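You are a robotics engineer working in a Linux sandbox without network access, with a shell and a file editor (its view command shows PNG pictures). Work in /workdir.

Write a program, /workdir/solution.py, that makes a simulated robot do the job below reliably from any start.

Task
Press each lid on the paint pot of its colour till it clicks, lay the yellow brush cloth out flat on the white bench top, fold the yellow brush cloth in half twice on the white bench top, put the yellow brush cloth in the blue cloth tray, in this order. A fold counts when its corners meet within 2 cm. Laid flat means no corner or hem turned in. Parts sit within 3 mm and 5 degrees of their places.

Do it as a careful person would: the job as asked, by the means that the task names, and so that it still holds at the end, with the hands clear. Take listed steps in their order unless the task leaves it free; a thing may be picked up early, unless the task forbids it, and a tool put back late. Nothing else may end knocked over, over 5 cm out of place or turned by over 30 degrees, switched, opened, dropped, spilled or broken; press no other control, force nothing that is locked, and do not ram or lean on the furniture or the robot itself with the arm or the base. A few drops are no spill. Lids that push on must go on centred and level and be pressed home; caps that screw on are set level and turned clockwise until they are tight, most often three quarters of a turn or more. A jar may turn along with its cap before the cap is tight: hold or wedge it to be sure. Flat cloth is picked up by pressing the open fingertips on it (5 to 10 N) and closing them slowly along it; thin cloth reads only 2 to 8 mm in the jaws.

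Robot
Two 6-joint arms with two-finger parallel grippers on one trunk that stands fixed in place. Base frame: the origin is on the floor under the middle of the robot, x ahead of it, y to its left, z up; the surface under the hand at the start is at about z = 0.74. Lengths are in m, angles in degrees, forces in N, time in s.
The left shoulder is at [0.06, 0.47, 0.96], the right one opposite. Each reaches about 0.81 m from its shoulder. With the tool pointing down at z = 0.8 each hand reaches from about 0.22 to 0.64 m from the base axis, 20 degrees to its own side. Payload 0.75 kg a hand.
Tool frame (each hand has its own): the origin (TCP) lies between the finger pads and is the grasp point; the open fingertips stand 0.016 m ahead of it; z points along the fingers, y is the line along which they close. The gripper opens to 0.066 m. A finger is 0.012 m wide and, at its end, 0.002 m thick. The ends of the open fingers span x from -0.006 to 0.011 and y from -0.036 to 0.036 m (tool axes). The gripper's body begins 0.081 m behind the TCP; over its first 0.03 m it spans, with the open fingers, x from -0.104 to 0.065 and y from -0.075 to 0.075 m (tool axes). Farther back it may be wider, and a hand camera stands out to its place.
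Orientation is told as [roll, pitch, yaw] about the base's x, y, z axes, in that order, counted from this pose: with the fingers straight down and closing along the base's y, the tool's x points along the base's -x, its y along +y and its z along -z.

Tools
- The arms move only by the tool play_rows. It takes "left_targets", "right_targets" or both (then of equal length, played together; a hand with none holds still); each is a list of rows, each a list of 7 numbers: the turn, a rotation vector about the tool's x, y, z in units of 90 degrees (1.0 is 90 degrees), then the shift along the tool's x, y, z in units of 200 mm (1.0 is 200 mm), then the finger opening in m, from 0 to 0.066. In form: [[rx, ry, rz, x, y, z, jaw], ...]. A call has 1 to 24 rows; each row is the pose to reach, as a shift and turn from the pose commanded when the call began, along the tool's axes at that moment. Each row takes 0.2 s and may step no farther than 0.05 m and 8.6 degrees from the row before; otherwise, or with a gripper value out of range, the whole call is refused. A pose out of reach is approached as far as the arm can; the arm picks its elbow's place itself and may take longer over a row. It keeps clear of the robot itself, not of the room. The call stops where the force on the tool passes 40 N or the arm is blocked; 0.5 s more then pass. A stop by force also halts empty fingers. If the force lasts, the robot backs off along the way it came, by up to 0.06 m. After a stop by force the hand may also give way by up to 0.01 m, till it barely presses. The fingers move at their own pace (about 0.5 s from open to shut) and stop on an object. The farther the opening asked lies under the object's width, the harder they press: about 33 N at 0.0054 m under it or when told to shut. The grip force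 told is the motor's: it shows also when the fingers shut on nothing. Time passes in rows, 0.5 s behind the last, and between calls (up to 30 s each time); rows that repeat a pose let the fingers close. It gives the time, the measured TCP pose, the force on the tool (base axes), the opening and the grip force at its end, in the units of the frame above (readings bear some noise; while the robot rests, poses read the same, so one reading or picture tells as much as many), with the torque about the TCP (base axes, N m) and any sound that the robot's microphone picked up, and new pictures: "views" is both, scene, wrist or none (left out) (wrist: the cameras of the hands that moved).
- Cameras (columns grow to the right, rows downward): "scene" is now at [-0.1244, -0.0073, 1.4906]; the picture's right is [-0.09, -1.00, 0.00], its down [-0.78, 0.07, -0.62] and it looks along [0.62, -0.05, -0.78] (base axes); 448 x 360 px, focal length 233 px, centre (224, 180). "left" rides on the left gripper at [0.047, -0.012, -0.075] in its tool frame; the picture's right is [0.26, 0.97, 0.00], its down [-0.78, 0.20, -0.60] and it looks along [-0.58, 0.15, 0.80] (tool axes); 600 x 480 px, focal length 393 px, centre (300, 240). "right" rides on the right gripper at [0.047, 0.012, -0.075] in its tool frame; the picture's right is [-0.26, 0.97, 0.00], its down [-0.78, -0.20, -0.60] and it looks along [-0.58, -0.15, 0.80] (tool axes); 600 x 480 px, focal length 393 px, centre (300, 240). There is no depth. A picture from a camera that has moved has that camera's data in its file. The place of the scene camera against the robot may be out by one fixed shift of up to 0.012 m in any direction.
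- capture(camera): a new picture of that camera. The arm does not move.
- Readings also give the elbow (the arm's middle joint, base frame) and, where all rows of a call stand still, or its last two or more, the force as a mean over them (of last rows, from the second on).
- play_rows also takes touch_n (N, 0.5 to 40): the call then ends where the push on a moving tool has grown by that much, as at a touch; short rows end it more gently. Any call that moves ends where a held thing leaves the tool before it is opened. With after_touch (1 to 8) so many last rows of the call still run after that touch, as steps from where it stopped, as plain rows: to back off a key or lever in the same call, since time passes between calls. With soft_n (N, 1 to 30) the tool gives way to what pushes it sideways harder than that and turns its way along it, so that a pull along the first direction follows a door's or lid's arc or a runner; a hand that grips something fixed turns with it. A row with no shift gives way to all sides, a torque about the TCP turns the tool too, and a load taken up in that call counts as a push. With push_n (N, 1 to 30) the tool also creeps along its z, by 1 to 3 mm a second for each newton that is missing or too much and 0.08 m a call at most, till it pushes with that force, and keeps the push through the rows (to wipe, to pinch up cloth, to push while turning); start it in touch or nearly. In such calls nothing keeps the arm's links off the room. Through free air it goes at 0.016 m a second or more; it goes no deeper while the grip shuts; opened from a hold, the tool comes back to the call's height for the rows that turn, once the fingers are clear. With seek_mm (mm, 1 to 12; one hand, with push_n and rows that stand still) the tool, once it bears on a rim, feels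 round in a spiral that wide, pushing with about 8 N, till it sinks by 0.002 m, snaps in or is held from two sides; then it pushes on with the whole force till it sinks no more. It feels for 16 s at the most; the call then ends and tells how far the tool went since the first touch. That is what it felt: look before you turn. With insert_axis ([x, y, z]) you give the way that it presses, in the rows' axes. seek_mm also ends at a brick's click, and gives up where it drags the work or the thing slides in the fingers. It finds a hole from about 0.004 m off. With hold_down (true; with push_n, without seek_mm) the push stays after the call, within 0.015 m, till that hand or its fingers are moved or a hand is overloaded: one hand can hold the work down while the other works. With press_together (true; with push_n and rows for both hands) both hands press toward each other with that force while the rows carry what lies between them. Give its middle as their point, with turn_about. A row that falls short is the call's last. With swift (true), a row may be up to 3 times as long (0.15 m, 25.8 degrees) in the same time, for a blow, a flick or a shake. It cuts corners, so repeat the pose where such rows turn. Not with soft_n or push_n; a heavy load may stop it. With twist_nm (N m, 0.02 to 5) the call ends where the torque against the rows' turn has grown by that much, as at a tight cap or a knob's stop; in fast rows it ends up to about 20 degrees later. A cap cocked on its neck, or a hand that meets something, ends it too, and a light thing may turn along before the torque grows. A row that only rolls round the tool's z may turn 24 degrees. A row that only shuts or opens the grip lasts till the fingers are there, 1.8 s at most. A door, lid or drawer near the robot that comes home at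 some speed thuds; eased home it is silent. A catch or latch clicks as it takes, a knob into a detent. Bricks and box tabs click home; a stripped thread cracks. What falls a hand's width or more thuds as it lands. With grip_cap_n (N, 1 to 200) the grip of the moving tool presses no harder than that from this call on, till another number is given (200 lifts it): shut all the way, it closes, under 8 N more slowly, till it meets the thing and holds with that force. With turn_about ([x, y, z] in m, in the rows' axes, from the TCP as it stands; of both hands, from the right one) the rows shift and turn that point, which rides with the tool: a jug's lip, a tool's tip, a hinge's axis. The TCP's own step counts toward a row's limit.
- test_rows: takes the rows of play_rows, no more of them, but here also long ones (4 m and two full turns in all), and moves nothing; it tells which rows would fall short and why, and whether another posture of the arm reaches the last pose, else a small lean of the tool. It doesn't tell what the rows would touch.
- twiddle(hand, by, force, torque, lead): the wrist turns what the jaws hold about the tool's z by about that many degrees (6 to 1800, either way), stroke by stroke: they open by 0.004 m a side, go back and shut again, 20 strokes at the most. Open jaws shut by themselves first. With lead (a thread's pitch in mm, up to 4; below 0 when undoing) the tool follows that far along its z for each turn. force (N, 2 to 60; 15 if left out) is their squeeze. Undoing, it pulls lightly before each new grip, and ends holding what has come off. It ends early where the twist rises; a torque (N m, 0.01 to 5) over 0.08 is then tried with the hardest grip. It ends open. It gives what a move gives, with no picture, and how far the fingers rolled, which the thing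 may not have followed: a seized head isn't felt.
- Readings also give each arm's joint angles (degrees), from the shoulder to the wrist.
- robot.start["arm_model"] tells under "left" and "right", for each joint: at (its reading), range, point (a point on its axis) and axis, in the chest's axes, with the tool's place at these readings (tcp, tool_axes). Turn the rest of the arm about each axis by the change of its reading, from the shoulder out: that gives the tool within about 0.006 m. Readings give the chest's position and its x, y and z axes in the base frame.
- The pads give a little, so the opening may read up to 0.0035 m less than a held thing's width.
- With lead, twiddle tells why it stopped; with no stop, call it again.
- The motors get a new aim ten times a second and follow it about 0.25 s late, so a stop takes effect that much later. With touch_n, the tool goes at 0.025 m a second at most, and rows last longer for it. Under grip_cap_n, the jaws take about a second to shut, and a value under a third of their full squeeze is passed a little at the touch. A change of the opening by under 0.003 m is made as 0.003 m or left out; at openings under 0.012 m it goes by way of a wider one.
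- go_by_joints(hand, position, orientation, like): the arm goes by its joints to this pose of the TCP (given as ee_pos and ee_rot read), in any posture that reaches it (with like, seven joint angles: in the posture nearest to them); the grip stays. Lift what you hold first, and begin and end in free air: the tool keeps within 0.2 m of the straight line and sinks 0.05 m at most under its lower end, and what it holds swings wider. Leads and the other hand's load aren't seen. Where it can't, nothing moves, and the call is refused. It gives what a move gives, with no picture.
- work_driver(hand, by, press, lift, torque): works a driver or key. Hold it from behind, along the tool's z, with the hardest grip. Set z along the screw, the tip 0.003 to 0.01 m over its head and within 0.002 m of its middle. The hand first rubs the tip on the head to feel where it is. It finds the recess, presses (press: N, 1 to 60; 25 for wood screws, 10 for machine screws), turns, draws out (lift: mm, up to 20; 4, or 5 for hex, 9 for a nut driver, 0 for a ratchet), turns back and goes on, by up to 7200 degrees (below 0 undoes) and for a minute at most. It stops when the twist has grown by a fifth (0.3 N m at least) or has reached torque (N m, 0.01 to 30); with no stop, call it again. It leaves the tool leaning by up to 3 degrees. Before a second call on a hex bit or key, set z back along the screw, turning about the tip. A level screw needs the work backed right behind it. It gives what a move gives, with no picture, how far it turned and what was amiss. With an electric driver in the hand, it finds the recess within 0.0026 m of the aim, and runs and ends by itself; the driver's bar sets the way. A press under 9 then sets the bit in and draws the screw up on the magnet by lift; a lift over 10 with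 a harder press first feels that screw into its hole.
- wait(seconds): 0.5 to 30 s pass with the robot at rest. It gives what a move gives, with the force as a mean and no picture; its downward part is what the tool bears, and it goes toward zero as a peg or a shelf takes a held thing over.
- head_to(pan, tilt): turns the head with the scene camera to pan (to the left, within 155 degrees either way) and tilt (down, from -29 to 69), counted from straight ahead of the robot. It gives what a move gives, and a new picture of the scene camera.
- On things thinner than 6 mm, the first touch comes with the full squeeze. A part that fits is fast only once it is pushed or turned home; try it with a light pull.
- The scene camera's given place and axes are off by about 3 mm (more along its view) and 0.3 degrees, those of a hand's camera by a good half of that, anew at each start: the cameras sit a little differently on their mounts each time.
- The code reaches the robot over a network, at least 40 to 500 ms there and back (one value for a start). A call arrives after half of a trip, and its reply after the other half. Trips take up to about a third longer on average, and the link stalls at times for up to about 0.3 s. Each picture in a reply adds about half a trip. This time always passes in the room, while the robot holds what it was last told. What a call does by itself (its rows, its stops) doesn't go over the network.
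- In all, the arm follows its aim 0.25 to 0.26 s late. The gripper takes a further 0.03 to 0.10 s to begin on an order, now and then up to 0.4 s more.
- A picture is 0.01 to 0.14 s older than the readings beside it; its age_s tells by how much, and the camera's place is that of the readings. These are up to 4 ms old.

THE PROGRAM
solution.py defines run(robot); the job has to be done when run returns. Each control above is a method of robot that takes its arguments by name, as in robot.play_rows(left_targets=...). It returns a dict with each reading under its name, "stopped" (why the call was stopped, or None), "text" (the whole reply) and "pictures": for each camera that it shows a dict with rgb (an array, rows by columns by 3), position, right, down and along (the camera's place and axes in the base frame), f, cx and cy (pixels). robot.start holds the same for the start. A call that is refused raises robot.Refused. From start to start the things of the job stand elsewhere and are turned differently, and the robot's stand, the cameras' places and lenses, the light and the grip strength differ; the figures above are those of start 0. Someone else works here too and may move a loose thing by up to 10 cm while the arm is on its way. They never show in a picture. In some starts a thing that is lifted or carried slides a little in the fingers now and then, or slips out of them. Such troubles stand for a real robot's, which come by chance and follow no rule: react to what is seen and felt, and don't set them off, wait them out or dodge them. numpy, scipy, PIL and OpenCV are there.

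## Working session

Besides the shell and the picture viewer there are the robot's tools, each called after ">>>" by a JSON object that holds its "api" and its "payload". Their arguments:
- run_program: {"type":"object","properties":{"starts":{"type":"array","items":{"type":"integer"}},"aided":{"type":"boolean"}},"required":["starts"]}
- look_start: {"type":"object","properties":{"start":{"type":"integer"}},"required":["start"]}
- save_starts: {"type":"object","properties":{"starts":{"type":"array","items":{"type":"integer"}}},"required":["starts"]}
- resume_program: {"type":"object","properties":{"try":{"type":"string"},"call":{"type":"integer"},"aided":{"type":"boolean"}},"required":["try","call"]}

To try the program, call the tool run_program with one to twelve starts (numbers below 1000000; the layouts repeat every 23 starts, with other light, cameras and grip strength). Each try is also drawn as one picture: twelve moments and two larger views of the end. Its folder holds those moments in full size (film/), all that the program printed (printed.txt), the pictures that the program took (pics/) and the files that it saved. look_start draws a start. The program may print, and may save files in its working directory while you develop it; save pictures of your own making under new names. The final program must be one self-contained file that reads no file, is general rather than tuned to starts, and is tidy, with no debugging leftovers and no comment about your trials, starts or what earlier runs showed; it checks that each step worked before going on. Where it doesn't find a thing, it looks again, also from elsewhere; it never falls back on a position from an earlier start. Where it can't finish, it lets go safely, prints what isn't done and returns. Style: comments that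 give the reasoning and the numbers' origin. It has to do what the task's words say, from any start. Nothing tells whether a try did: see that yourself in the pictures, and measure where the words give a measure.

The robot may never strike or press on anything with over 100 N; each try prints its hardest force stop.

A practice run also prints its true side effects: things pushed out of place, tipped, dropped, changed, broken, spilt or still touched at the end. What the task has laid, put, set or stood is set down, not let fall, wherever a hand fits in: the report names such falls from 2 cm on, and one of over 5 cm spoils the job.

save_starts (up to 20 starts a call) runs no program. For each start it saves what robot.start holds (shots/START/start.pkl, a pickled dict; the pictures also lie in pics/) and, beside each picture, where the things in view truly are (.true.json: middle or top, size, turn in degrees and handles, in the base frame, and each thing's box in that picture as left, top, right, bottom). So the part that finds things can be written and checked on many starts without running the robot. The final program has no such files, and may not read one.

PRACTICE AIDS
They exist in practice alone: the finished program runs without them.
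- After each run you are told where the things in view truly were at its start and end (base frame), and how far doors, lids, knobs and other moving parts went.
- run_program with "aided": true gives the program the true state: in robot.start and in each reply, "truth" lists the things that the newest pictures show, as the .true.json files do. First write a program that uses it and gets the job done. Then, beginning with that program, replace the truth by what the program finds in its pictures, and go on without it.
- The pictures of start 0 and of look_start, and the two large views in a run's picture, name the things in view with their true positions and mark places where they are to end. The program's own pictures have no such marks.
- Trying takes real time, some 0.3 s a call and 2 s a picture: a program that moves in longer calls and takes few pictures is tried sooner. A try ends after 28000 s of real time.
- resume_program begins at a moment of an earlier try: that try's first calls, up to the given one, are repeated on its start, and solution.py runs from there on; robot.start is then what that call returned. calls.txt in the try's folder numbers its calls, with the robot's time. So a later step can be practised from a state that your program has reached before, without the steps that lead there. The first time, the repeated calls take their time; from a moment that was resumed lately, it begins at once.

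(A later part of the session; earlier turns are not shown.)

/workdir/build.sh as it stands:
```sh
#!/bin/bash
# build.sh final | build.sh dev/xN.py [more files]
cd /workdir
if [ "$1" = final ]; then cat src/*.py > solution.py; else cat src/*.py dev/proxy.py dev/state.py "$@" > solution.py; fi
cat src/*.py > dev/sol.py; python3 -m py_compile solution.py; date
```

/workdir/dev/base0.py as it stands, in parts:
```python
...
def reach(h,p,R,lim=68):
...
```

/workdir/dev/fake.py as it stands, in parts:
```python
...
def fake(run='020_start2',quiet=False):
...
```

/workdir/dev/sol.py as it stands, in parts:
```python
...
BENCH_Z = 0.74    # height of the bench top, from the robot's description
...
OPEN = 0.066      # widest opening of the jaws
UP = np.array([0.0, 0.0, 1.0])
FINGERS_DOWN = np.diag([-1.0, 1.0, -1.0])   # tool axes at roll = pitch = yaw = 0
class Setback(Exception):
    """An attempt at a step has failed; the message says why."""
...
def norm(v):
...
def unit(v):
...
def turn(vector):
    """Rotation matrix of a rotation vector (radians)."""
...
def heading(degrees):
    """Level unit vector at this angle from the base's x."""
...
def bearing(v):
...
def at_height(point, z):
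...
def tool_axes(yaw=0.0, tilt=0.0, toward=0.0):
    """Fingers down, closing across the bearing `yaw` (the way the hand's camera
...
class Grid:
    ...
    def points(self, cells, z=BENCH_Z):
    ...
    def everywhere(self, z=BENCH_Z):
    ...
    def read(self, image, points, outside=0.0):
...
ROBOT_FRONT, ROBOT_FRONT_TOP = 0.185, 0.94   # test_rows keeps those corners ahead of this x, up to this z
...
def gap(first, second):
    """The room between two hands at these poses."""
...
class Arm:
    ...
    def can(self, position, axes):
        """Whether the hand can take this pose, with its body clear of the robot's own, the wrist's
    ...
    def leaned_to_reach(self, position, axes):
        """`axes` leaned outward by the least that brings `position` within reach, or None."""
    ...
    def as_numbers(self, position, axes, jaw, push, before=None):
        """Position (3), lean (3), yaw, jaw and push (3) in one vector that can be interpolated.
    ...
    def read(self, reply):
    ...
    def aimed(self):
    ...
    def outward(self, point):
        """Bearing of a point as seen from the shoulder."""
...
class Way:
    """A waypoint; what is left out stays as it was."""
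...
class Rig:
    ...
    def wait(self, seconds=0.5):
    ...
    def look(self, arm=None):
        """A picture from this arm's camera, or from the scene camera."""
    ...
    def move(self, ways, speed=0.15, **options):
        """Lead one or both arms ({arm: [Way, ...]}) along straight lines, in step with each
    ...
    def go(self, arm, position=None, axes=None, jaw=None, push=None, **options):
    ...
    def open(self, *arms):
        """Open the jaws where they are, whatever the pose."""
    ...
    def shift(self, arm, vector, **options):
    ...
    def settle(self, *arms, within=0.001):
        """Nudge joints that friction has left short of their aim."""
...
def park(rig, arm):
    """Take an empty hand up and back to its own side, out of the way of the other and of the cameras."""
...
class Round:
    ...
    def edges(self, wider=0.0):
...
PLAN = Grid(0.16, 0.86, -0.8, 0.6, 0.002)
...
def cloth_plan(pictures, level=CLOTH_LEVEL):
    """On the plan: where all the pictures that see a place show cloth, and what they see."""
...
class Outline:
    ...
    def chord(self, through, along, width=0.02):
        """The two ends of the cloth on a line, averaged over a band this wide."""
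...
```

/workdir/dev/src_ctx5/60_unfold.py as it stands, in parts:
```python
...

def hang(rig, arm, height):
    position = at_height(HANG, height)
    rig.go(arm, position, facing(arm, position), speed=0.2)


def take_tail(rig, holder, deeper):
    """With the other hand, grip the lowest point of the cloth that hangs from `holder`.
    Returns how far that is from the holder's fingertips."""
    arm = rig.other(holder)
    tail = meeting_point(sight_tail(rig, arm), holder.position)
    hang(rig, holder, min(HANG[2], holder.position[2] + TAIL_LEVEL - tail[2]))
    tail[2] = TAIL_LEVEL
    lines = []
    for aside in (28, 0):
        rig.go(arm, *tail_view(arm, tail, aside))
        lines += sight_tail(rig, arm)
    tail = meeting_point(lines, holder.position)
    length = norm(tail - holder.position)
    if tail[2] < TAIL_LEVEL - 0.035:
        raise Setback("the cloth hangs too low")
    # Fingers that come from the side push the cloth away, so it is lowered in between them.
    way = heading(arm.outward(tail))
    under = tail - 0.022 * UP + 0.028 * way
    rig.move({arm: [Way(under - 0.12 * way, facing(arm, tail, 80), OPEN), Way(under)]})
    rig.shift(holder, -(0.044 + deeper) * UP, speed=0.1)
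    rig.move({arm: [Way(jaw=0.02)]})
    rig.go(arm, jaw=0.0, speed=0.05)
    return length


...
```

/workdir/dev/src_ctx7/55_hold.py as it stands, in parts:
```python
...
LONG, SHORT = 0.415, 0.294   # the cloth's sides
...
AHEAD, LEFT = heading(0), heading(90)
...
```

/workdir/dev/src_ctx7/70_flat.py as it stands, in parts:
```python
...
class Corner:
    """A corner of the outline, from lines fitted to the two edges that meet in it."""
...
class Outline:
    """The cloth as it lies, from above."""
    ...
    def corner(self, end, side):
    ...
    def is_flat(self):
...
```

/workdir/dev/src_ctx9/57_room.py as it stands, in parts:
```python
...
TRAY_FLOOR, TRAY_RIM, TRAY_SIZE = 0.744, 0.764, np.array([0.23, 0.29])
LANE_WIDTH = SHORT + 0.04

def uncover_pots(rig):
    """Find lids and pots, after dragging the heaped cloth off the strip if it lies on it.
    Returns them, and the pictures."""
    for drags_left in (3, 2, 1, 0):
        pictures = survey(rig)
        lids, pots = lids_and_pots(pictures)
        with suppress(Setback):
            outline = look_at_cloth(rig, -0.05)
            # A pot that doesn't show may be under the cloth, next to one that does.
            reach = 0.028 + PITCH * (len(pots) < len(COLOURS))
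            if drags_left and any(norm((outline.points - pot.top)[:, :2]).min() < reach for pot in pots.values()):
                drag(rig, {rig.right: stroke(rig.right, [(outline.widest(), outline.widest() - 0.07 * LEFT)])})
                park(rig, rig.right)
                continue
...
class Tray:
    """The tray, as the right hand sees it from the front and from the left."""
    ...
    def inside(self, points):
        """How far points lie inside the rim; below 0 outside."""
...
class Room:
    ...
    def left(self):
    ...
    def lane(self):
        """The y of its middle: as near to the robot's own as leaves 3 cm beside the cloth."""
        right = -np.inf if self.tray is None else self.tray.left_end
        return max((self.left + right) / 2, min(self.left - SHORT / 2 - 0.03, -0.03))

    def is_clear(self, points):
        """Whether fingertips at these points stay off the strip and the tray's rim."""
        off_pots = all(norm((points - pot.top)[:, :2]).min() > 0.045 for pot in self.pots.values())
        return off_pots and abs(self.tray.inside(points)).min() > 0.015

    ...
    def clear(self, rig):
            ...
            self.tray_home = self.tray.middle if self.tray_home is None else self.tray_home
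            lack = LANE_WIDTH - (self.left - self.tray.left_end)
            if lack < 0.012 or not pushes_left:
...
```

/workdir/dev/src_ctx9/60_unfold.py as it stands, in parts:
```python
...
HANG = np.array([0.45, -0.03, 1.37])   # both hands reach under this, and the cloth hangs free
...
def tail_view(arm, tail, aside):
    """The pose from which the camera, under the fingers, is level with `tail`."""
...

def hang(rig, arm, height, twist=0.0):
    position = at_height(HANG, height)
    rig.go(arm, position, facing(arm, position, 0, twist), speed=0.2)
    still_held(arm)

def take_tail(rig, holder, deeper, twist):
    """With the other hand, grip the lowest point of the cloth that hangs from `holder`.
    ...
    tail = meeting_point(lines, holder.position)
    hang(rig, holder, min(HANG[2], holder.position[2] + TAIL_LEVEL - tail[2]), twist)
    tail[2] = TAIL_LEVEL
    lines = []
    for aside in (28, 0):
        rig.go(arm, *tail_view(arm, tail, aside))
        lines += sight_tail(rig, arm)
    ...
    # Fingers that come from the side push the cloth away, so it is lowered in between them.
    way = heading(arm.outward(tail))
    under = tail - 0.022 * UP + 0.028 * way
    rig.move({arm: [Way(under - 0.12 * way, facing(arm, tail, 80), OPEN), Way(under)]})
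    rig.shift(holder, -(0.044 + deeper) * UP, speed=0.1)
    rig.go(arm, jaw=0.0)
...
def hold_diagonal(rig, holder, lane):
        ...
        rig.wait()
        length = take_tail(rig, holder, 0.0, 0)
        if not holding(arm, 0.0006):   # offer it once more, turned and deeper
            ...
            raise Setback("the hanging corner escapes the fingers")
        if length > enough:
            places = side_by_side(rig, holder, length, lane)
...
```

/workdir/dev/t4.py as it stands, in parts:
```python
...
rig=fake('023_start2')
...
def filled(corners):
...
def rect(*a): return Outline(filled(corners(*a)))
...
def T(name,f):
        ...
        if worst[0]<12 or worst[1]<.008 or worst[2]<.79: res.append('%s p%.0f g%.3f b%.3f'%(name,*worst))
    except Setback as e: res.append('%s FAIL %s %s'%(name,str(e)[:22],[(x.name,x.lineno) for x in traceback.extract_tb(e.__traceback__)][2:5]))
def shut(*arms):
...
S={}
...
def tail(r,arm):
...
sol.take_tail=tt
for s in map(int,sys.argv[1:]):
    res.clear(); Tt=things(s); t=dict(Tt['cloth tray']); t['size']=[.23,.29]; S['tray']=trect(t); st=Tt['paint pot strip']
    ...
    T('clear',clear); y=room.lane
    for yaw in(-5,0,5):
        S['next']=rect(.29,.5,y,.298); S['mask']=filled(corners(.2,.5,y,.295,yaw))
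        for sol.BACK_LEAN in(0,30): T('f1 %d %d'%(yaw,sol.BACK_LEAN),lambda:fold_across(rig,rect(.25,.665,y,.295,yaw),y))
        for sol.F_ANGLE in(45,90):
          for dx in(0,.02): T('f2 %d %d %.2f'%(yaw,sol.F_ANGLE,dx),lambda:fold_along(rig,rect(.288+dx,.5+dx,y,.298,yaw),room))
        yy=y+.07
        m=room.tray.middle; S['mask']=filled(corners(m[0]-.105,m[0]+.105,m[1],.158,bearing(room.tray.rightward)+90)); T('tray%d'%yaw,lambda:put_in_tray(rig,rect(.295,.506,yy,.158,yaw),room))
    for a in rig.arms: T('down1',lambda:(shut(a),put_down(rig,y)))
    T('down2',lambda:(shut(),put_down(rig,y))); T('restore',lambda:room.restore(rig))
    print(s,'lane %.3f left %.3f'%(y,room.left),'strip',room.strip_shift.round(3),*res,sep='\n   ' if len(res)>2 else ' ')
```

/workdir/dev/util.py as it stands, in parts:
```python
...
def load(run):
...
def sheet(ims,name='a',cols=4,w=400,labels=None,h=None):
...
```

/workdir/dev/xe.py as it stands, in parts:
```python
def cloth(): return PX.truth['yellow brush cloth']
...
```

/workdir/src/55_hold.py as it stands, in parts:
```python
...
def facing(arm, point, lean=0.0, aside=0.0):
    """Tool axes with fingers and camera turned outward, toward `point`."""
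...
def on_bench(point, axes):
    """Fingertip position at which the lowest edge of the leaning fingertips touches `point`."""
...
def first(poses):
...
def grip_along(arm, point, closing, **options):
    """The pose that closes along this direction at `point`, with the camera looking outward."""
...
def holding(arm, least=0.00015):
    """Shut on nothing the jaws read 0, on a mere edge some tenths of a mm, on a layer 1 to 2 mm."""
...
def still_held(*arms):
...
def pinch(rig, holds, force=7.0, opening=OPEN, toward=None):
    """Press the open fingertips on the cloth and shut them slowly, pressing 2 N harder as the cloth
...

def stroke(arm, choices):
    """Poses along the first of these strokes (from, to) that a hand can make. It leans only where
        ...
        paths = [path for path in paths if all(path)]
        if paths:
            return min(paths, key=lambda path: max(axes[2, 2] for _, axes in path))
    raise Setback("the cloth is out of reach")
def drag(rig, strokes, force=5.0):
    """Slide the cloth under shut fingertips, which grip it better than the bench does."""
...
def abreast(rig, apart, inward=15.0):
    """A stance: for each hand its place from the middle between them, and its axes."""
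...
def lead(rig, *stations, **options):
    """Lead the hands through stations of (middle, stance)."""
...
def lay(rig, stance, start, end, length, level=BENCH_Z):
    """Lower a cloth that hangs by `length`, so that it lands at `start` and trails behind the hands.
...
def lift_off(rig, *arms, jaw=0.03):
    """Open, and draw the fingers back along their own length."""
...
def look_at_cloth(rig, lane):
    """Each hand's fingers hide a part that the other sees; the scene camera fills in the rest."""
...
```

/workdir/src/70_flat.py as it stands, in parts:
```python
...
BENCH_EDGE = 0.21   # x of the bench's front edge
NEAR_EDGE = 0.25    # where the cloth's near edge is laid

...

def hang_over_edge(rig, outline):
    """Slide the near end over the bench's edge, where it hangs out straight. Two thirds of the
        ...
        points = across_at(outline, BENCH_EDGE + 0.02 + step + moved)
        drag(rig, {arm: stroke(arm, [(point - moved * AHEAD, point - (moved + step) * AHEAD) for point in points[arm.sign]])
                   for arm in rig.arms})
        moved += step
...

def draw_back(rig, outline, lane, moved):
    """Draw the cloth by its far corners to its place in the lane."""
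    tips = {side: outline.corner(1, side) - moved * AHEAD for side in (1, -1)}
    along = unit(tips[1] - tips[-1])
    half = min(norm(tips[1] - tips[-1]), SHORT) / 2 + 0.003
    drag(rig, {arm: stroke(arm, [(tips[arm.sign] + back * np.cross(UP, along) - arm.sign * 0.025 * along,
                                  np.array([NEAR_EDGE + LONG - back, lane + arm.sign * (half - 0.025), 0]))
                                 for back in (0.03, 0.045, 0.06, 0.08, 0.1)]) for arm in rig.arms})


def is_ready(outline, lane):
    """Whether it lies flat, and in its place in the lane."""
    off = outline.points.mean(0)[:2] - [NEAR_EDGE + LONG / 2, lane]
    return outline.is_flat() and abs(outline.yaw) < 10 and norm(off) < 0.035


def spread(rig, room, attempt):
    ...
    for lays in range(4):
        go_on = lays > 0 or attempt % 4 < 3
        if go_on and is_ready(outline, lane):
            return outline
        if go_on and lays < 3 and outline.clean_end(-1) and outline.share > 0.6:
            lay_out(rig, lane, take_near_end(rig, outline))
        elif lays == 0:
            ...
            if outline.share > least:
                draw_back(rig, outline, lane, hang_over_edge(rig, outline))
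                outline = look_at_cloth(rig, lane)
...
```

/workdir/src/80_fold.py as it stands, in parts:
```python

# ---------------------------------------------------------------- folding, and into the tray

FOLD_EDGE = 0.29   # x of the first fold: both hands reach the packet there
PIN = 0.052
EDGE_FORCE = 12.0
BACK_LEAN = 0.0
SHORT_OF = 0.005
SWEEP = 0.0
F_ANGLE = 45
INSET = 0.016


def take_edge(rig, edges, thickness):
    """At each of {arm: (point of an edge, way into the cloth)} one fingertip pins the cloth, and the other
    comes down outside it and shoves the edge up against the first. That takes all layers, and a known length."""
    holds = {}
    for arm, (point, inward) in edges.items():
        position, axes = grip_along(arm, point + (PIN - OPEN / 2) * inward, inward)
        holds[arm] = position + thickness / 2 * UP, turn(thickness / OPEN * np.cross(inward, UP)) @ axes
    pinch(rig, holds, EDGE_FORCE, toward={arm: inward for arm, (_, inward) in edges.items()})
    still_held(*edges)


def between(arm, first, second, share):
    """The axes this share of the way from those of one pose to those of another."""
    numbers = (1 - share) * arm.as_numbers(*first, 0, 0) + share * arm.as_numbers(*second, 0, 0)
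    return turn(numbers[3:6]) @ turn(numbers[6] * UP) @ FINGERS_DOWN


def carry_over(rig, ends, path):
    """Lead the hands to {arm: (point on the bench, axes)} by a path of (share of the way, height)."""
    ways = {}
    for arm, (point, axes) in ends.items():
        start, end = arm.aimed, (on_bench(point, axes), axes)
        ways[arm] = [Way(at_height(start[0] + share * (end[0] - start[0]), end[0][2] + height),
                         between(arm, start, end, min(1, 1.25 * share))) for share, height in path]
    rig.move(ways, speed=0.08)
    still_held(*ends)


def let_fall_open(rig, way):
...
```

View /workdir/dev/a.png

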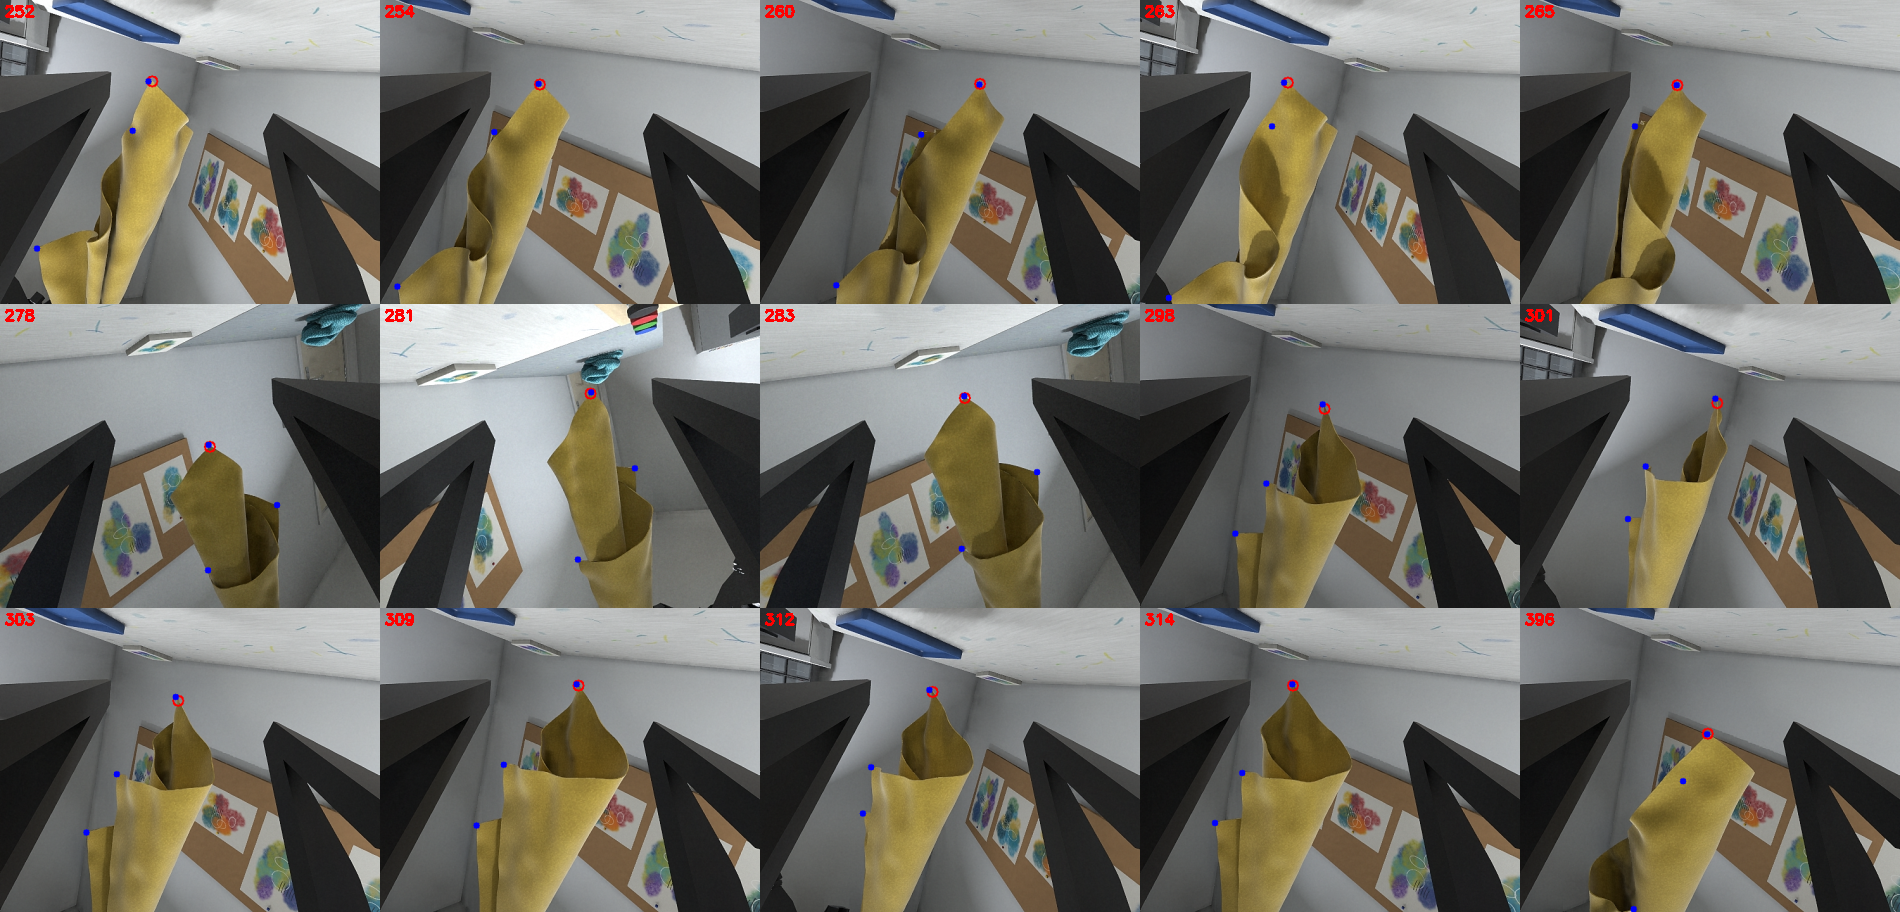

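```bash
cd /workdir; cp -r src dev/src_ctx10; python3 - <<'E'
import re
p='src/60_unfold.py'; s=open(p).read()
s=s.replace('''def hang(rig, arm, height, twist=0.0):
    position = at_height(HANG, height)
    rig.go(arm, position, facing(arm, position, 0, twist), speed=0.2)''','''def hang(rig, arm, height):
    position = at_height(HANG, height)
    rig.go(arm, position, facing(arm, position), speed=0.2)''')
s=s.replace('def take_tail(rig, holder, deeper, twist):','def take_tail(rig, holder, aside, deeper):')
s=s.replace("TAIL_LEVEL - tail[2]), twist)","TAIL_LEVEL - tail[2]))")
s=s.replace('''    for aside in (28, 0):
        rig.go(arm, *tail_view(arm, tail, aside))''','''    for angle in (0, aside) if aside else (28, 0):
        rig.go(arm, *tail_view(arm, tail, angle))''')
s=s.replace('''    way = heading(arm.outward(tail))
    under = tail - 0.022 * UP + 0.028 * way
    rig.move({arm: [Way(under - 0.12 * way, facing(arm, tail, 80), OPEN), Way(under)]})
''','''    way = heading(arm.outward(tail) - arm.sign * aside)
    under = tail - 0.022 * UP + (0.028 + deeper / 2) * way
    rig.move({arm: [Way(under - 0.12 * way, facing(arm, tail, 80, -arm.sign * aside), OPEN), Way(under)]})
''')
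a=s.index('        length = take_tail(rig, holder, 0.0, 0)'); b=s.index('        if length > enough:')
s=s[:a]+'''        for aside, deeper in ((0, 0.0), (40, 0.008), (-30, 0.008), (0, 0.02)):
            length = take_tail(rig, holder, aside, deeper)
            if holding(arm, 0.0006):
                break
            rig.move({arm: [Way(jaw=OPEN), Way(*tail_view(arm, arm.aimed[0] + 0.04 * UP, aside)), Way(*view)]})
            rig.shift(holder, 0.05 * UP)
        else:
            raise Setback("the hanging corner escapes the fingers")
'''+s[b:]
open(p,'w').write(s)

p='src/57_room.py'; s=open(p).read()
s=s.replace("LANE_WIDTH = SHORT + 0.04","LANE_WIDTH = SHORT + 0.085")
s=s.replace('''        """The y of its middle: as near to the robot's own as leaves 3 cm beside the cloth."""
        right = -np.inf if self.tray is None else self.tray.left_end
        return max((self.left + right) / 2, min(self.left - SHORT / 2 - 0.03, -0.03))
''','''        """The y of its middle. It leaves 3 cm beside the cloth, whose left edge the right hand has to reach."""
        return min(self.left - SHORT / 2 - 0.03, -0.06)
''')
s=s.replace("lack = LANE_WIDTH - (self.left - self.tray.left_end)","lack = self.tray.left_end - (self.lane - SHORT / 2 - 0.055)")
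s=s.replace("LANE_WIDTH = SHORT + 0.085\n","")
open(p,'w').write(s)

p='src/70_flat.py'; s=open(p).read()
s=s.replace("NEAR_EDGE = 0.25 ","NEAR_EDGE = 0.26 ")
s=s.replace('''def draw_back(rig, outline, lane, moved):
    """Draw the cloth by its far corners to its place in the lane."""
    tips = {side: outline.corner(1, side) - moved * AHEAD for side in (1, -1)}
''','''def draw_back(rig, outline, room, moved):
    """Draw the cloth by its far corners to its place in the lane."""
    tips, lane = {side: outline.corner(1, side) - moved * AHEAD for side in (1, -1)}, room.lane
''')
s=s.replace('''    drag(rig, {arm: stroke(arm, [(tips[arm.sign] + back * np.cross(UP, along) - arm.sign * 0.025 * along,
                                  np.array([NEAR_EDGE + LONG - back, lane + arm.sign * (half - 0.025), 0]))
                                 for back in (0.03, 0.045, 0.06, 0.08, 0.1)]) for arm in rig.arms})
''','''    drag(rig, {arm: stroke(arm, room, [(tips[arm.sign] + back * np.cross(UP, along) - arm.sign * inset * along,
                                        np.array([NEAR_EDGE + LONG - back, lane + arm.sign * (half - inset), 0]))
                                       for inset in (0.025, 0.05, 0.08) for back in (0.03, 0.045, 0.06, 0.08, 0.1)])
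               for arm in rig.arms})
''')
s=s.replace("def hang_over_edge(rig, outline):","def hang_over_edge(rig, outline, room):")
s=s.replace('''        drag(rig, {arm: stroke(arm, [(point - moved * AHEAD, point - (moved + step) * AHEAD) for point in points[arm.sign]])
                   for arm in rig.arms})''','''        drag(rig, {arm: stroke(arm, room, [(point - moved * AHEAD, point - (moved + step) * AHEAD)
                                           for point in points[arm.sign]]) for arm in rig.arms})''')
s=s.replace("draw_back(rig, outline, lane, hang_over_edge(rig, outline))","draw_back(rig, outline, room, hang_over_edge(rig, outline, room))")
s=s.replace('''    off = outline.points.mean(0)[:2] - [NEAR_EDGE + LONG / 2, lane]
    return outline.is_flat() and abs(outline.yaw) < 10 and norm(off) < 0.035
''','''    off = outline.points.mean(0)[:2] - [NEAR_EDGE + LONG / 2, lane]
    room_for_hands = min(outline.corner(-1, side)[0] for side in (1, -1)) > ROBOT_FRONT + 0.058
    return outline.is_flat() and abs(outline.yaw) < 8 and norm(off) < 0.035 and room_for_hands
''')
s=s.replace('''        go_on = lays > 0 or attempt % 4 < 3
''','''        go_on = lays > 0 or attempt % 4 < 3
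        if outline.is_flat() and not is_ready(outline, lane):
            draw_back(rig, outline, room, 0.0)
            outline = look_at_cloth(rig, lane)
''')
open(p,'w').write(s)

p='src/55_hold.py'; s=open(p).read()
s=s.replace("def stroke(arm, choices):","def stroke(arm, room, choices):")
s=s.replace('''        if paths:
            return min(paths''','''        if paths and (room is None or room.is_clear(np.linspace(start, end, 12), 0.03)):
            return min(paths''')
open(p,'w').write(s)
p='src/57_room.py'; s=open(p).read()
s=s.replace("stroke(rig.right, [(","stroke(rig.right, None, [(")
s=s.replace('''    def is_clear(self, points):
        """Whether fingertips at these points stay off the strip and the tray's rim."""
        off_pots = all(norm((points - pot.top)[:, :2]).min() > 0.045 for pot in self.pots.values())
        return off_pots and abs(self.tray.inside(points)).min() > 0.015''','''    def is_clear(self, points, margin=0.015):
        """Whether fingertips along these points stay off the strip and the tray's rim."""
        off_pots = all(norm((points - pot.top)[:, :2]).min() > 0.045 for pot in self.pots.values())
        return off_pots and abs(self.tray.inside(points)).min() > margin''')
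open(p,'w').write(s)

open('src/80_fold.py','w').write('''

# ---------------------------------------------------------------- folding, and into the tray

FOLD_EDGE = 0.28   # x of the first fold: both hands reach the packet there
PIN = 0.052
EDGE_FORCE = 12.0
SHORT_OF = 0.005
SWEEP = 0.035
INSET = 0.016
NEAR_YAW = 0


def take_edge(rig, edges, layers):
    """At each of {arm: (point of an edge, way into the cloth)} one fingertip pins the cloth, and the other
    comes down outside it and shoves the edge up against the first. That takes all layers, and a known length."""
    holds, thickness = {}, 0.002 * layers
    for arm, (point, inward) in edges.items():
        position, axes = grip_along(arm, point + (PIN - OPEN / 2) * inward, inward)
        holds[arm] = position + thickness / 2 * UP, turn(thickness / OPEN * np.cross(inward, UP)) @ axes
    pinch(rig, holds, EDGE_FORCE, toward={arm: inward for arm, (_, inward) in edges.items()})
    still_held(*edges)


def between(arm, first, second, share):
    """The axes this share of the way from those of one pose to those of another."""
    numbers = (1 - share) * arm.as_numbers(*first, 0, 0) + share * arm.as_numbers(*second, 0, 0)
    return turn(numbers[3:6]) @ turn(numbers[6] * UP) @ FINGERS_DOWN


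def lay_edge(rig, places, way, path):
    """Carry the held edge along `way` till it will fall on {arm: (point, axes)}, by a path of
    (share of the way, height)."""
    ways = {}
    for arm, (point, axes) in places.items():
        point = point - (PIN + SHORT_OF) * way
        axes = arm.leaned_to_reach(point + (OPEN / 2 + SWEEP) * way, axes)
        if axes is None:
            raise Setback("the cloth is out of reach")
        start, end = arm.aimed, (on_bench(point, axes), axes)
        ways[arm] = [Way(at_height(start[0] + share * (end[0] - start[0]), end[0][2] + height),
                         between(arm, start, end, share)) for share, height in path]
    rig.move(ways, speed=0.08)
    rig.settle(*places, within=0.002)
    still_held(*places)


def open_ahead(rig, arms, way):
    rig.move({arm: [Way(arm.aimed[0] + OPEN / 2 * arm.aimed[1][:, 1] * np.sign(arm.aimed[1][:, 1] @ way), jaw=OPEN)]
              for arm in arms}, speed=0.06)


def sweep(rig, arms, way):
    rig.move({arm: [Way(arm.aimed[0] + SWEEP * way), Way(arm.aimed[0] + SWEEP * way + 0.07 * UP)] for arm in arms}, speed=0.05)


def let_fall_open(rig, arms, way):
    """Let go of a carried edge. Its curl lies on top; the finger behind it stands still while the
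    jaws open, and then rolls it out."""
    open_ahead(rig, arms, way)
    sweep(rig, arms, way)


def corners_ahead(rig, way, ends):
    """The corners that still lie on the bench, seen from the hands that hold the others.
    `ends` gives each hand's side."""
    rig.wait()
    mask, _ = cloth_plan([rig.look(arm) for arm in rig.arms])
    outline = Outline(mask & ((PLAN.everywhere() - rig.left.position) @ way > 0.01))
    return {arm: Corner(outline, unit(way + end)).point for arm, end in ends.items()}


def fold_across(rig, outline, lane):
    """The first fold, which halves the long sides. Returns the new outline."""
    along = unit(outline.corner(-1, 1) - outline.corner(-1, -1))
    take_edge(rig, {arm: (outline.corner(-1, arm.sign) - arm.sign * INSET * along, np.cross(along, UP))
                    for arm in rig.arms}, 1)
    # Lifting the hem this high draws the far one in to where the packet is to end.
    stance = abreast(rig, norm(rig.left.aimed[0] - rig.right.aimed[0]), 10)
    lead(rig, *(([FOLD_EDGE + ahead, lane, BENCH_Z + height], stance)
                for ahead, height in ((0.0, 0.08), (-0.02, 0.215), (0.03, 0.16), (0.07, 0.135))), speed=0.08)
    corners = corners_ahead(rig, AHEAD, {arm: arm.sign * LEFT for arm in rig.arms})
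    along = unit(corners[rig.left] - corners[rig.right])
    way = np.cross(along, UP)
    square = turn(np.radians(bearing(way)) * UP)
    lay_edge(rig, {arm: (corners[arm] - arm.sign * INSET * along, square @ stance[arm][1]) for arm in rig.arms},
             way, [(0.35, 0.11), (0.7, 0.07), (0.95, 0.03), (1, 0.007)])
    let_fall_open(rig, rig.arms, way)
    return look_at_cloth(rig, lane)


def fold_along(rig, outline, room):
    """The second fold, from left to right. Returns the new outline."""
    ends = {rig.left: 1, rig.right: -1}   # the left hand takes the corners, the right one the end of the first fold
    insets = {rig.left: INSET, rig.right: INSET + 0.004}
    along = unit(outline.corner(1, 1) - outline.corner(-1, 1))
    take_edge(rig, {arm: (outline.corner(end, 1) - end * insets[arm] * along, np.cross(along, UP))
                    for arm, end in ends.items()}, 2)
    # Lifting draws the right end in till the left hand can reach it.
    apart, x = norm(rig.left.aimed[0] - rig.right.aimed[0]), (rig.left.aimed[0] + rig.right.aimed[0])[0] / 2
    stance = {arm: (end * apart / 2 * AHEAD, tool_axes(0, 15)) for arm, end in ends.items()}
    fold = min(room.left - 0.012, 0.09)
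    lead(rig, *(([x, fold + aside, BENCH_Z + height], stance)
                for aside, height in ((-0.02, 0.08), (0.0, 0.145), (-0.02, 0.105), (-0.045, 0.088))), speed=0.06)
    corners = corners_ahead(rig, -LEFT, {arm: end * AHEAD for arm, end in ends.items()})
    along = unit(corners[rig.left] - corners[rig.right])
    way = np.cross(along, UP)
    middle = (corners[rig.left] - insets[rig.left] * along + corners[rig.right] + insets[rig.right] * along) / 2
    lay_edge(rig, {arm: (middle + end * apart / 2 * along, tool_axes(bearing(along), 15, bearing(along)))
                   for arm, end in ends.items()}, way, [(0.5, 0.065), (0.9, 0.035), (1, 0.011)])
    let_fall_open(rig, rig.arms, way)
    rig.move({arm: [Way(at_height(arm.aimed[0] + arm.sign * 0.15 * LEFT, 0.9))] for arm in rig.arms})
    return look_at_cloth(rig, room.lane)


def towing(way, lean):
    """Axes for drawing a fold along `way`: closing along it, the fingers leaning back to the cloth."""
    return tool_axes(bearing(way) + 90, lean, bearing(-way))


def put_in_tray(rig, outline, room):
    """Take the packet by the side with the first fold, where all its layers are joined, lift it, and lay it
    along the tray."""
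    arm, tray = rig.right, room.tray
    edge, far = outline.chord(outline.points.mean(0), outline.ahead, 0.06)
    take_edge(rig, {arm: (edge + 0.004 * outline.ahead, outline.ahead)}, 4)
    length, start, axes = norm(far - edge) - PIN, *arm.aimed
    rig.move({arm: [Way(start + ahead * outline.ahead + height * UP) for ahead, height in
                    ((0.02, 0.06), (0.06, 0.12), (0.1, length + 0.05))]}, speed=0.08)
    way = np.cross(UP, tray.rightward)
    stance = {arm: (np.zeros(3), tool_axes(bearing(way) + 90))}
    end = tray.middle + (PIN - norm(far - edge) / 2) * way
    lay(rig, stance, end + length * way, end, length, TRAY_FLOOR)
    lead(rig, (at_height(end, TRAY_FLOOR + 0.012), stance), speed=0.06)
    open_ahead(rig, [arm], -way)
    lift_off(rig, arm, jaw=OPEN)
    room.tray = Tray(rig)
    packet = Outline(cloth_plan(room.tray.pictures, TRAY_FLOOR + 0.006)[0])
    if room.tray.inside(packet.border).min() < 0 or abs(packet.share / outline.share - 1) > 0.2:
        raise Setback("the cloth doesn't lie folded in the tray")
''')
E
./build.sh final; cd dev; python3 - <<'E'
s=open('t4.py').read()
a=s.index("    for yaw in(-5,0,5):"); b=s.index("    for a in rig.arms: T('down1'")
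s=s[:a]+'''    for yaw in(-5,0,5):
        S['next']=rect(.29,.5,y,.298); S['mask']=filled(corners(.2,.49,y,.295,yaw))
        T('f1 %d'%yaw,lambda:fold_across(rig,rect(.26,.675,y,.295,yaw),y))
        for dx in(-.015,0,.02):
            f=min(room.left-.012,.09); S['mask']=filled(corners(.28+dx,.49+dx,f-.08,.15,yaw)); T('f2 %d %.2f'%(yaw,dx),lambda:fold_along(rig,rect(.278+dx,.49+dx,y,.298,yaw),room))
        m=room.tray.middle; S['mask']=filled(corners(m[0]-.105,m[0]+.105,m[1],.158,bearing(room.tray.rightward)+90)); T('tray%d'%yaw,lambda:put_in_tray(rig,rect(.278,.49,f-.08,.158,yaw),room))
'''+s[b:]
s=s.replace("[(x.name,x.lineno) for x in traceback.extract_tb(e.__traceback__)][2:5]","' '.join('%s:%d'%(x.name,x.lineno) for x in traceback.extract_tb(e.__traceback__)[2:4])")
s=s.replace("sep='\\n   ' if len(res)>2 else ' '","sep=' | '")
open('t4.py','w').write(s)
E
python3 t4.py 2 8 20
```

```text
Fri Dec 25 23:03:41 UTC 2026
BODY right [ 0.268 -0.194  0.83 ]
BODY right [ 0.268 -0.194  0.755]
BODY left [0.268 0.032 0.83 ]
BODY left [0.268 0.032 0.755]
2 | lane -0.081 left 0.096 | strip | [0. 0. 0.] | f2 -5 -0.01 FAIL the hands would touch  fold_along:1969 take_edge:1893 | f2 -5 0.00 FAIL the hands would touch  fold_along:1969 take_edge:1893 | f2 -5 0.02 FAIL the hands would touch  fold_along:1969 take_edge:1893 | tray-5 FAIL the hands would touch  put_in_tray:2000 move:477 | f2 0 -0.01 FAIL the hands would touch  fold_along:1969 take_edge:1893 | f2 0 0.00 FAIL the hands would touch  fold_along:1969 take_edge:1893 | f2 0 0.02 FAIL the hands would touch  fold_along:1969 take_edge:1893 | tray0 FAIL the hands would touch  put_in_tray:2000 move:477 | f2 5 -0.01 FAIL the hands would touch  fold_along:1969 take_edge:1893 | f2 5 0.00 FAIL the hands would touch  fold_along:1969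 take_edge:1893 | f2 5 0.02 FAIL the hands would touch  fold_along:1969 take_edge:1893 | tray5 FAIL the hands would touch  put_in_tray:2000 move:477
BODY right [ 0.268 -0.186  0.83 ]
BODY right [ 0.268 -0.186  0.755]
BODY left [0.268 0.04  0.83 ]
BODY left [0.268 0.04  0.755]
8 | lane -0.074 left 0.103 | strip | [0. 0. 0.] | push 0.078 | f2 -5 -0.01 FAIL the hands would touch  fold_along:1969 take_edge:1893 | f2 -5 0.00 FAIL the hands would touch  fold_along:1969 take_edge:1893 | f2 -5 0.02 FAIL the hands would touch  fold_along:1969 take_edge:1893 | tray-5 p34 g0.005 b0.832 | f2 0 -0.01 FAIL the hands would touch  fold_along:1969 take_edge:1893 | f2 0 0.00 FAIL the hands would touch  fold_along:1969 take_edge:1893 | f2 0 0.02 FAIL the hands would touch  fold_along:1969 take_edge:1893 | tray0 FAIL the hands would touch  put_in_tray:2000 move:477 | f2 5 -0.01 FAIL the hands would touch  fold_along:1969 take_edge:1893 | f2 5 0.00 FAIL the hands would touch  fold_along:1969 take_edge:1893 | f2 5 0.02 FAIL the hands would touch  fold_along:1969 take_edge:1893 | tray5 FAIL the hands would touch  put_in_tray:2000 move:477
BODY right [ 0.268 -0.172  0.83 ]
BODY right [ 0.268 -0.172  0.755]
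BODY left [0.268 0.052 0.83 ]
BODY left [0.268 0.052 0.755]
20 | lane -0.060 left 0.170 | strip | [0. 0. 0.] | push 0.087 | f2 -5 -0.01 FAIL the hands would touch  fold_along:1981 lay_edge:1915 | f2 -5 0.00 FAIL the hands would touch  fold_along:1981 lay_edge:1915 | f2 -5 0.02 FAIL the hands would touch  fold_along:1981 lay_edge:1915 | f2 0 -0.01 FAIL the hands would touch  fold_along:1969 take_edge:1893 | f2 0 0.00 FAIL the hands would touch  fold_along:1969 take_edge:1893 | f2 0 0.02 FAIL the hands would touch  fold_along:1981 lay_edge:1915 | f2 5 -0.01 FAIL the hands would touch  fold_along:1969 take_edge:1893 | f2 5 0.00 FAIL the hands would touch  fold_along:1969 take_edge:1893 | f2 5 0.02 FAIL the hands would touch  fold_along:1969 take_edge:1893 | tray5 p35 g0.007 b0.832
```

```bash
cd /workdir/dev; cat > t5.py <<'E'
from fake import *
rig=fake('023_start2'); L,R=rig.left,rig.right
def opts(arm,p,free):
    out=[]
    for yaw in(0,180):
        for lean in range(-40,45,5):
            for side in((0,) if not free else range(-30,35,10)):
                ax=turn(np.radians(side)*AHEAD)@tool_axes(yaw,lean,0)
                if arm.can(on_bench(p,ax),ax): out.append(((yaw,lean,side),(on_bench(p,ax),ax)))
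    return out
for fe in(.26,.28,.30,.32):
  for name,y,free in(('pick',.047,0),('pick',.068,0),('rel',-.02,1),('swept',-.10,1)):
    a=opts(L,np.array([fe+.21-.016,y,.74]),free); b=opts(R,np.array([fe+.02,y,.74]),free)
    best={}
    for ka,pa in a:
        for kb,pb in b:
            g=gap(pa,pb); k=(ka[0],kb[0]); sc=min(g,.025)-1e-4*(abs(ka[1])+abs(kb[1])+abs(ka[2])+abs(kb[2]))
            if k not in best or sc>best[k][0]: best[k]=(sc,'%s %s g%.0f'%(ka,kb,g*1000))
    print(fe,name,y,*[v[1] for v in best.values()],sep=' | ')
E
python3 t5.py
```

```text
0.26 | pick | 0.047 | (0, 0, 0) (0, 15, 0) g36 | (0, 0, 0) (180, -15, 0) g25 | (180, 20, 0) (0, 25, 0) g1 | (180, 0, 0) (180, -15, 0) g-2
0.26 | pick | 0.068 | (0, 0, 0) (0, 15, 0) g36 | (180, -10, 0) (0, 25, 0) g8
0.26 | rel | -0.02 | (0, 0, -30) (0, 0, 0) g28 | (0, 0, -20) (180, -15, 0) g33 | (180, 0, -30) (0, 0, 10) g26 | (180, -10, -30) (180, -15, 0) g31
0.26 | swept | -0.1 | (0, 15, -30) (0, 10, 0) g31 | (0, 15, -30) (180, -15, 0) g26 | (180, 15, -30) (0, 25, 0) g27 | (180, 15, -30) (180, -15, 20) g3
0.28 | pick | 0.047 | (0, 5, 0) (0, 15, 0) g37 | (0, 5, 0) (180, 0, 0) g38 | (180, 0, 0) (0, 35, 0) g25 | (180, 0, 0) (180, 10, 0) g3
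0.28 | pick | 0.068 | (0, 0, 0) (0, 15, 0) g36 | (0, 0, 0) (180, 0, 0) g39 | (180, 0, 0) (0, 35, 0) g25 | (180, -5, 0) (180, 10, 0) g11
0.28 | rel | -0.02 | (0, 0, -30) (0, 0, 0) g28 | (0, 5, -20) (180, 0, 0) g45 | (180, 0, -30) (0, 0, 10) g26 | (180, 0, -30) (180, 0, 0) g28
0.28 | swept | -0.1 | (0, 25, -30) (0, 15, 0) g30 | (0, 25, -30) (180, 0, 0) g33 | (180, 25, -30) (0, 35, 10) g25 | (180, 25, -30) (180, 5, 20) g9
0.3 | pick | 0.047 | (0, 10, 0) (0, 15, 0) g31 | (0, 10, 0) (180, 0, 0) g31 | (180, 10, 0) (0, 40, 0) g31 | (180, 10, 0) (180, 30, 0) g22
0.3 | pick | 0.068 | (0, 5, 0) (0, 15, 0) g37 | (0, 5, 0) (180, 5, 0) g40 | (180, 0, 0) (0, 35, 0) g25 | (180, 0, 0) (180, 25, 0) g28
0.3 | rel | -0.02 | (0, 0, -30) (0, 0, 0) g28 | (0, 0, -30) (180, 0, 0) g55 | (180, 0, -30) (0, 0, 10) g26 | (180, 0, -30) (180, 0, 0) g28
0.3 | swept | -0.1
0.32 | pick | 0.047 | (0, 15, 0) (0, 20, 0) g28 | (0, 15, 0) (180, 0, 0) g25 | (180, 15, 0) (0, 40, 0) g28 | (180, 15, 0) (180, 40, 0) g32
0.32 | pick | 0.068 | (0, 10, 0) (0, 15, 0) g31 | (0, 10, 0) (180, 15, 0) g52 | (180, 10, 0) (0, 40, 0) g31 | (180, 10, 0) (180, 35, 0) g32
0.32 | rel | -0.02 | (0, 10, -30) (0, 5, 0) g26 | (0, 15, -20) (180, 0, 0) g33 | (180, 10, -30) (0, 5, 20) g25 | (180, 10, -30) (180, 0, 20) g27
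0.32 | swept | -0.1
```

```bash
cd /workdir; python3 - <<'E'
p='src/80_fold.py'; s=open(p).read()
s=s.replace('''def take_edge(rig, edges, layers):''','''def take_edge(rig, edges, layers, least_lean=None):''')
s=s.replace('''    holds, thickness = {}, 0.002 * layers
''','''    holds, thickness = {}, 0.002 * (layers - 1)   # the wrist gives by one layer's
''')
s=s.replace('''        position, axes = grip_along(arm, point + (PIN - OPEN / 2) * inward, inward)
''','''        options = {"leans": range(least_lean[arm], 45, 5)} if least_lean else {}
        position, axes = grip_along(arm, point + (PIN - OPEN / 2) * inward, inward, **options)
''')
s=s.replace('''    insets = {rig.left: INSET, rig.right: INSET + 0.004}
''','''    insets = {rig.left: INSET, rig.right: INSET + 0.004}
    leans = {rig.left: 0, rig.right: 20}  # which keeps the hands apart
''')
s=s.replace("for arm, end in ends.items()}, 2)","for arm, end in ends.items()}, 2, leans)")
s=s.replace("tool_axes(0, 15)) for arm","tool_axes(0, leans[arm])) for arm")
s=s.replace("tool_axes(bearing(along), 15, bearing(along)))","tool_axes(bearing(along), leans[arm], bearing(along)))")
s=s.replace('''    arm, tray = rig.right, room.tray
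''','''    arm, tray = rig.right, room.tray
    park(rig, rig.left)
''')
s=s.replace("NEAR_YAW = 0\n","")
open(p,'w').write(s)
E
./build.sh final; cd dev; python3 t4.py 2 8 20 9
```

```text
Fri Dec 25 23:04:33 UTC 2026
BODY right [0.281 0.042 0.83 ]
BODY right [0.281 0.042 0.759]
BODY right [0.281 0.039 0.746]
BODY right [0.28  0.009 0.746]
BODY right [0.28  0.017 0.769]
2 | lane -0.081 left 0.096 | strip | [0. 0. 0.] | f2 -5 0.00 p32 g0.038 b0.787 | f2 -5 0.02 p26 g0.022 b0.775 | f2 0 0.00 p32 g0.048 b0.788 | f2 0 0.02 p25 g0.037 b0.775 | f2 5 0.02 p26 g0.044 b0.778
BODY right [0.281 0.05  0.83 ]
BODY right [0.281 0.05  0.759]
BODY right [0.281 0.047 0.746]
BODY right [0.28  0.017 0.746]
BODY right [0.28  0.024 0.769]
8 | lane -0.074 left 0.103 | strip | [0. 0. 0.] | push 0.078 | f2 -5 0.02 p29 g0.025 b0.780 | f2 0 0.02 p28 g0.042 b0.781 | f2 5 0.02 p30 g0.040 b0.784
BODY right [0.281 0.064 0.83 ]
BODY right [0.281 0.064 0.759]
BODY right [0.281 0.061 0.746]
BODY right [0.28  0.031 0.746]
BODY right [0.28  0.037 0.771]
20 | lane -0.060 left 0.170 | strip | [0. 0. 0.] | push 0.087 | f2 -5 0.02 p29 g0.039 b0.780 | f2 0 0.02 p29 g0.044 b0.782 | f2 5 0.02 p30 g0.040 b0.784
BODY right [0.281 0.064 0.83 ]
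BODY right [0.281 0.064 0.759]
BODY right [0.281 0.061 0.746]
BODY right [0.28  0.031 0.746]
BODY right [0.28  0.037 0.771]
9 | lane -0.060 left 0.130 | strip | [0. 0. 0.] | f2 -5 0.02 p29 g0.039 b0.780 | f2 0 0.02 p29 g0.044 b0.782 | f2 5 0.02 p30 g0.040 b0.784
```

```bash
cd /workdir; sed -i 's/leans = {rig.left: 0, rig.right: 20}  #/leans = {rig.left: 0, rig.right: 15}   #/' src/80_fold.py; ./build.sh final; cd dev; python3 - <<'E'
s=open('t4.py').read()
s=s.replace("for s in map(int,sys.argv[1:]):",'''_ca=sol.corners_ahead; d0=load('023_start2'); VIEWS=[]
def ca(r,way,ends):
    c=_ca(r,way,ends); ims=[]
    for a in r.arms:
        p,ax=a.aimed; cam=p+ax@[.047,-.012*a.sign,-.091]; C=ax@np.array([[.26*a.sign,.97,0],[-.78,.2*a.sign,-.6],[-.58,.15*a.sign,.8]]).T
        im=np.ascontiguousarray(np.dstack([255-d0['A'][a.side].fingers*200]*3).astype(np.uint8))
        def px(P): l=(P-cam)@C; return (l[...,:2]/l[...,2:].clip(.001)*393+[300,240]).clip(-3000,3000).astype(np.int32)
        q=np.array([c[r.left]-.1*way,c[r.left],c[r.right],c[r.right]-.1*way]); cv2.polylines(im,[px(q)],False,(255,0,0),3); VIEWS.append(im)
    return c
sol.corners_ahead=ca
for s in map(int,sys.argv[1:]):''')
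s+="sheet(VIEWS[8:10]+VIEWS[12:14],'a',4,300)\n"
open('t4.py','w').write(s)
E
python3 t4.py 2 | cut -c1-600
```

```text
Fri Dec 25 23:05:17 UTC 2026
2 | lane -0.081 left 0.096 | strip | [0. 0. 0.] | f2 -5 0.00 p32 g0.025 b0.787 | f2 -5 0.02 p26 g0.009 b0.775 | f2 0 0.00 p32 g0.034 b0.788 | f2 0 0.02 p25 g0.025 b0.775 | f2 5 0.02 p26 g0.029 b0.778
```

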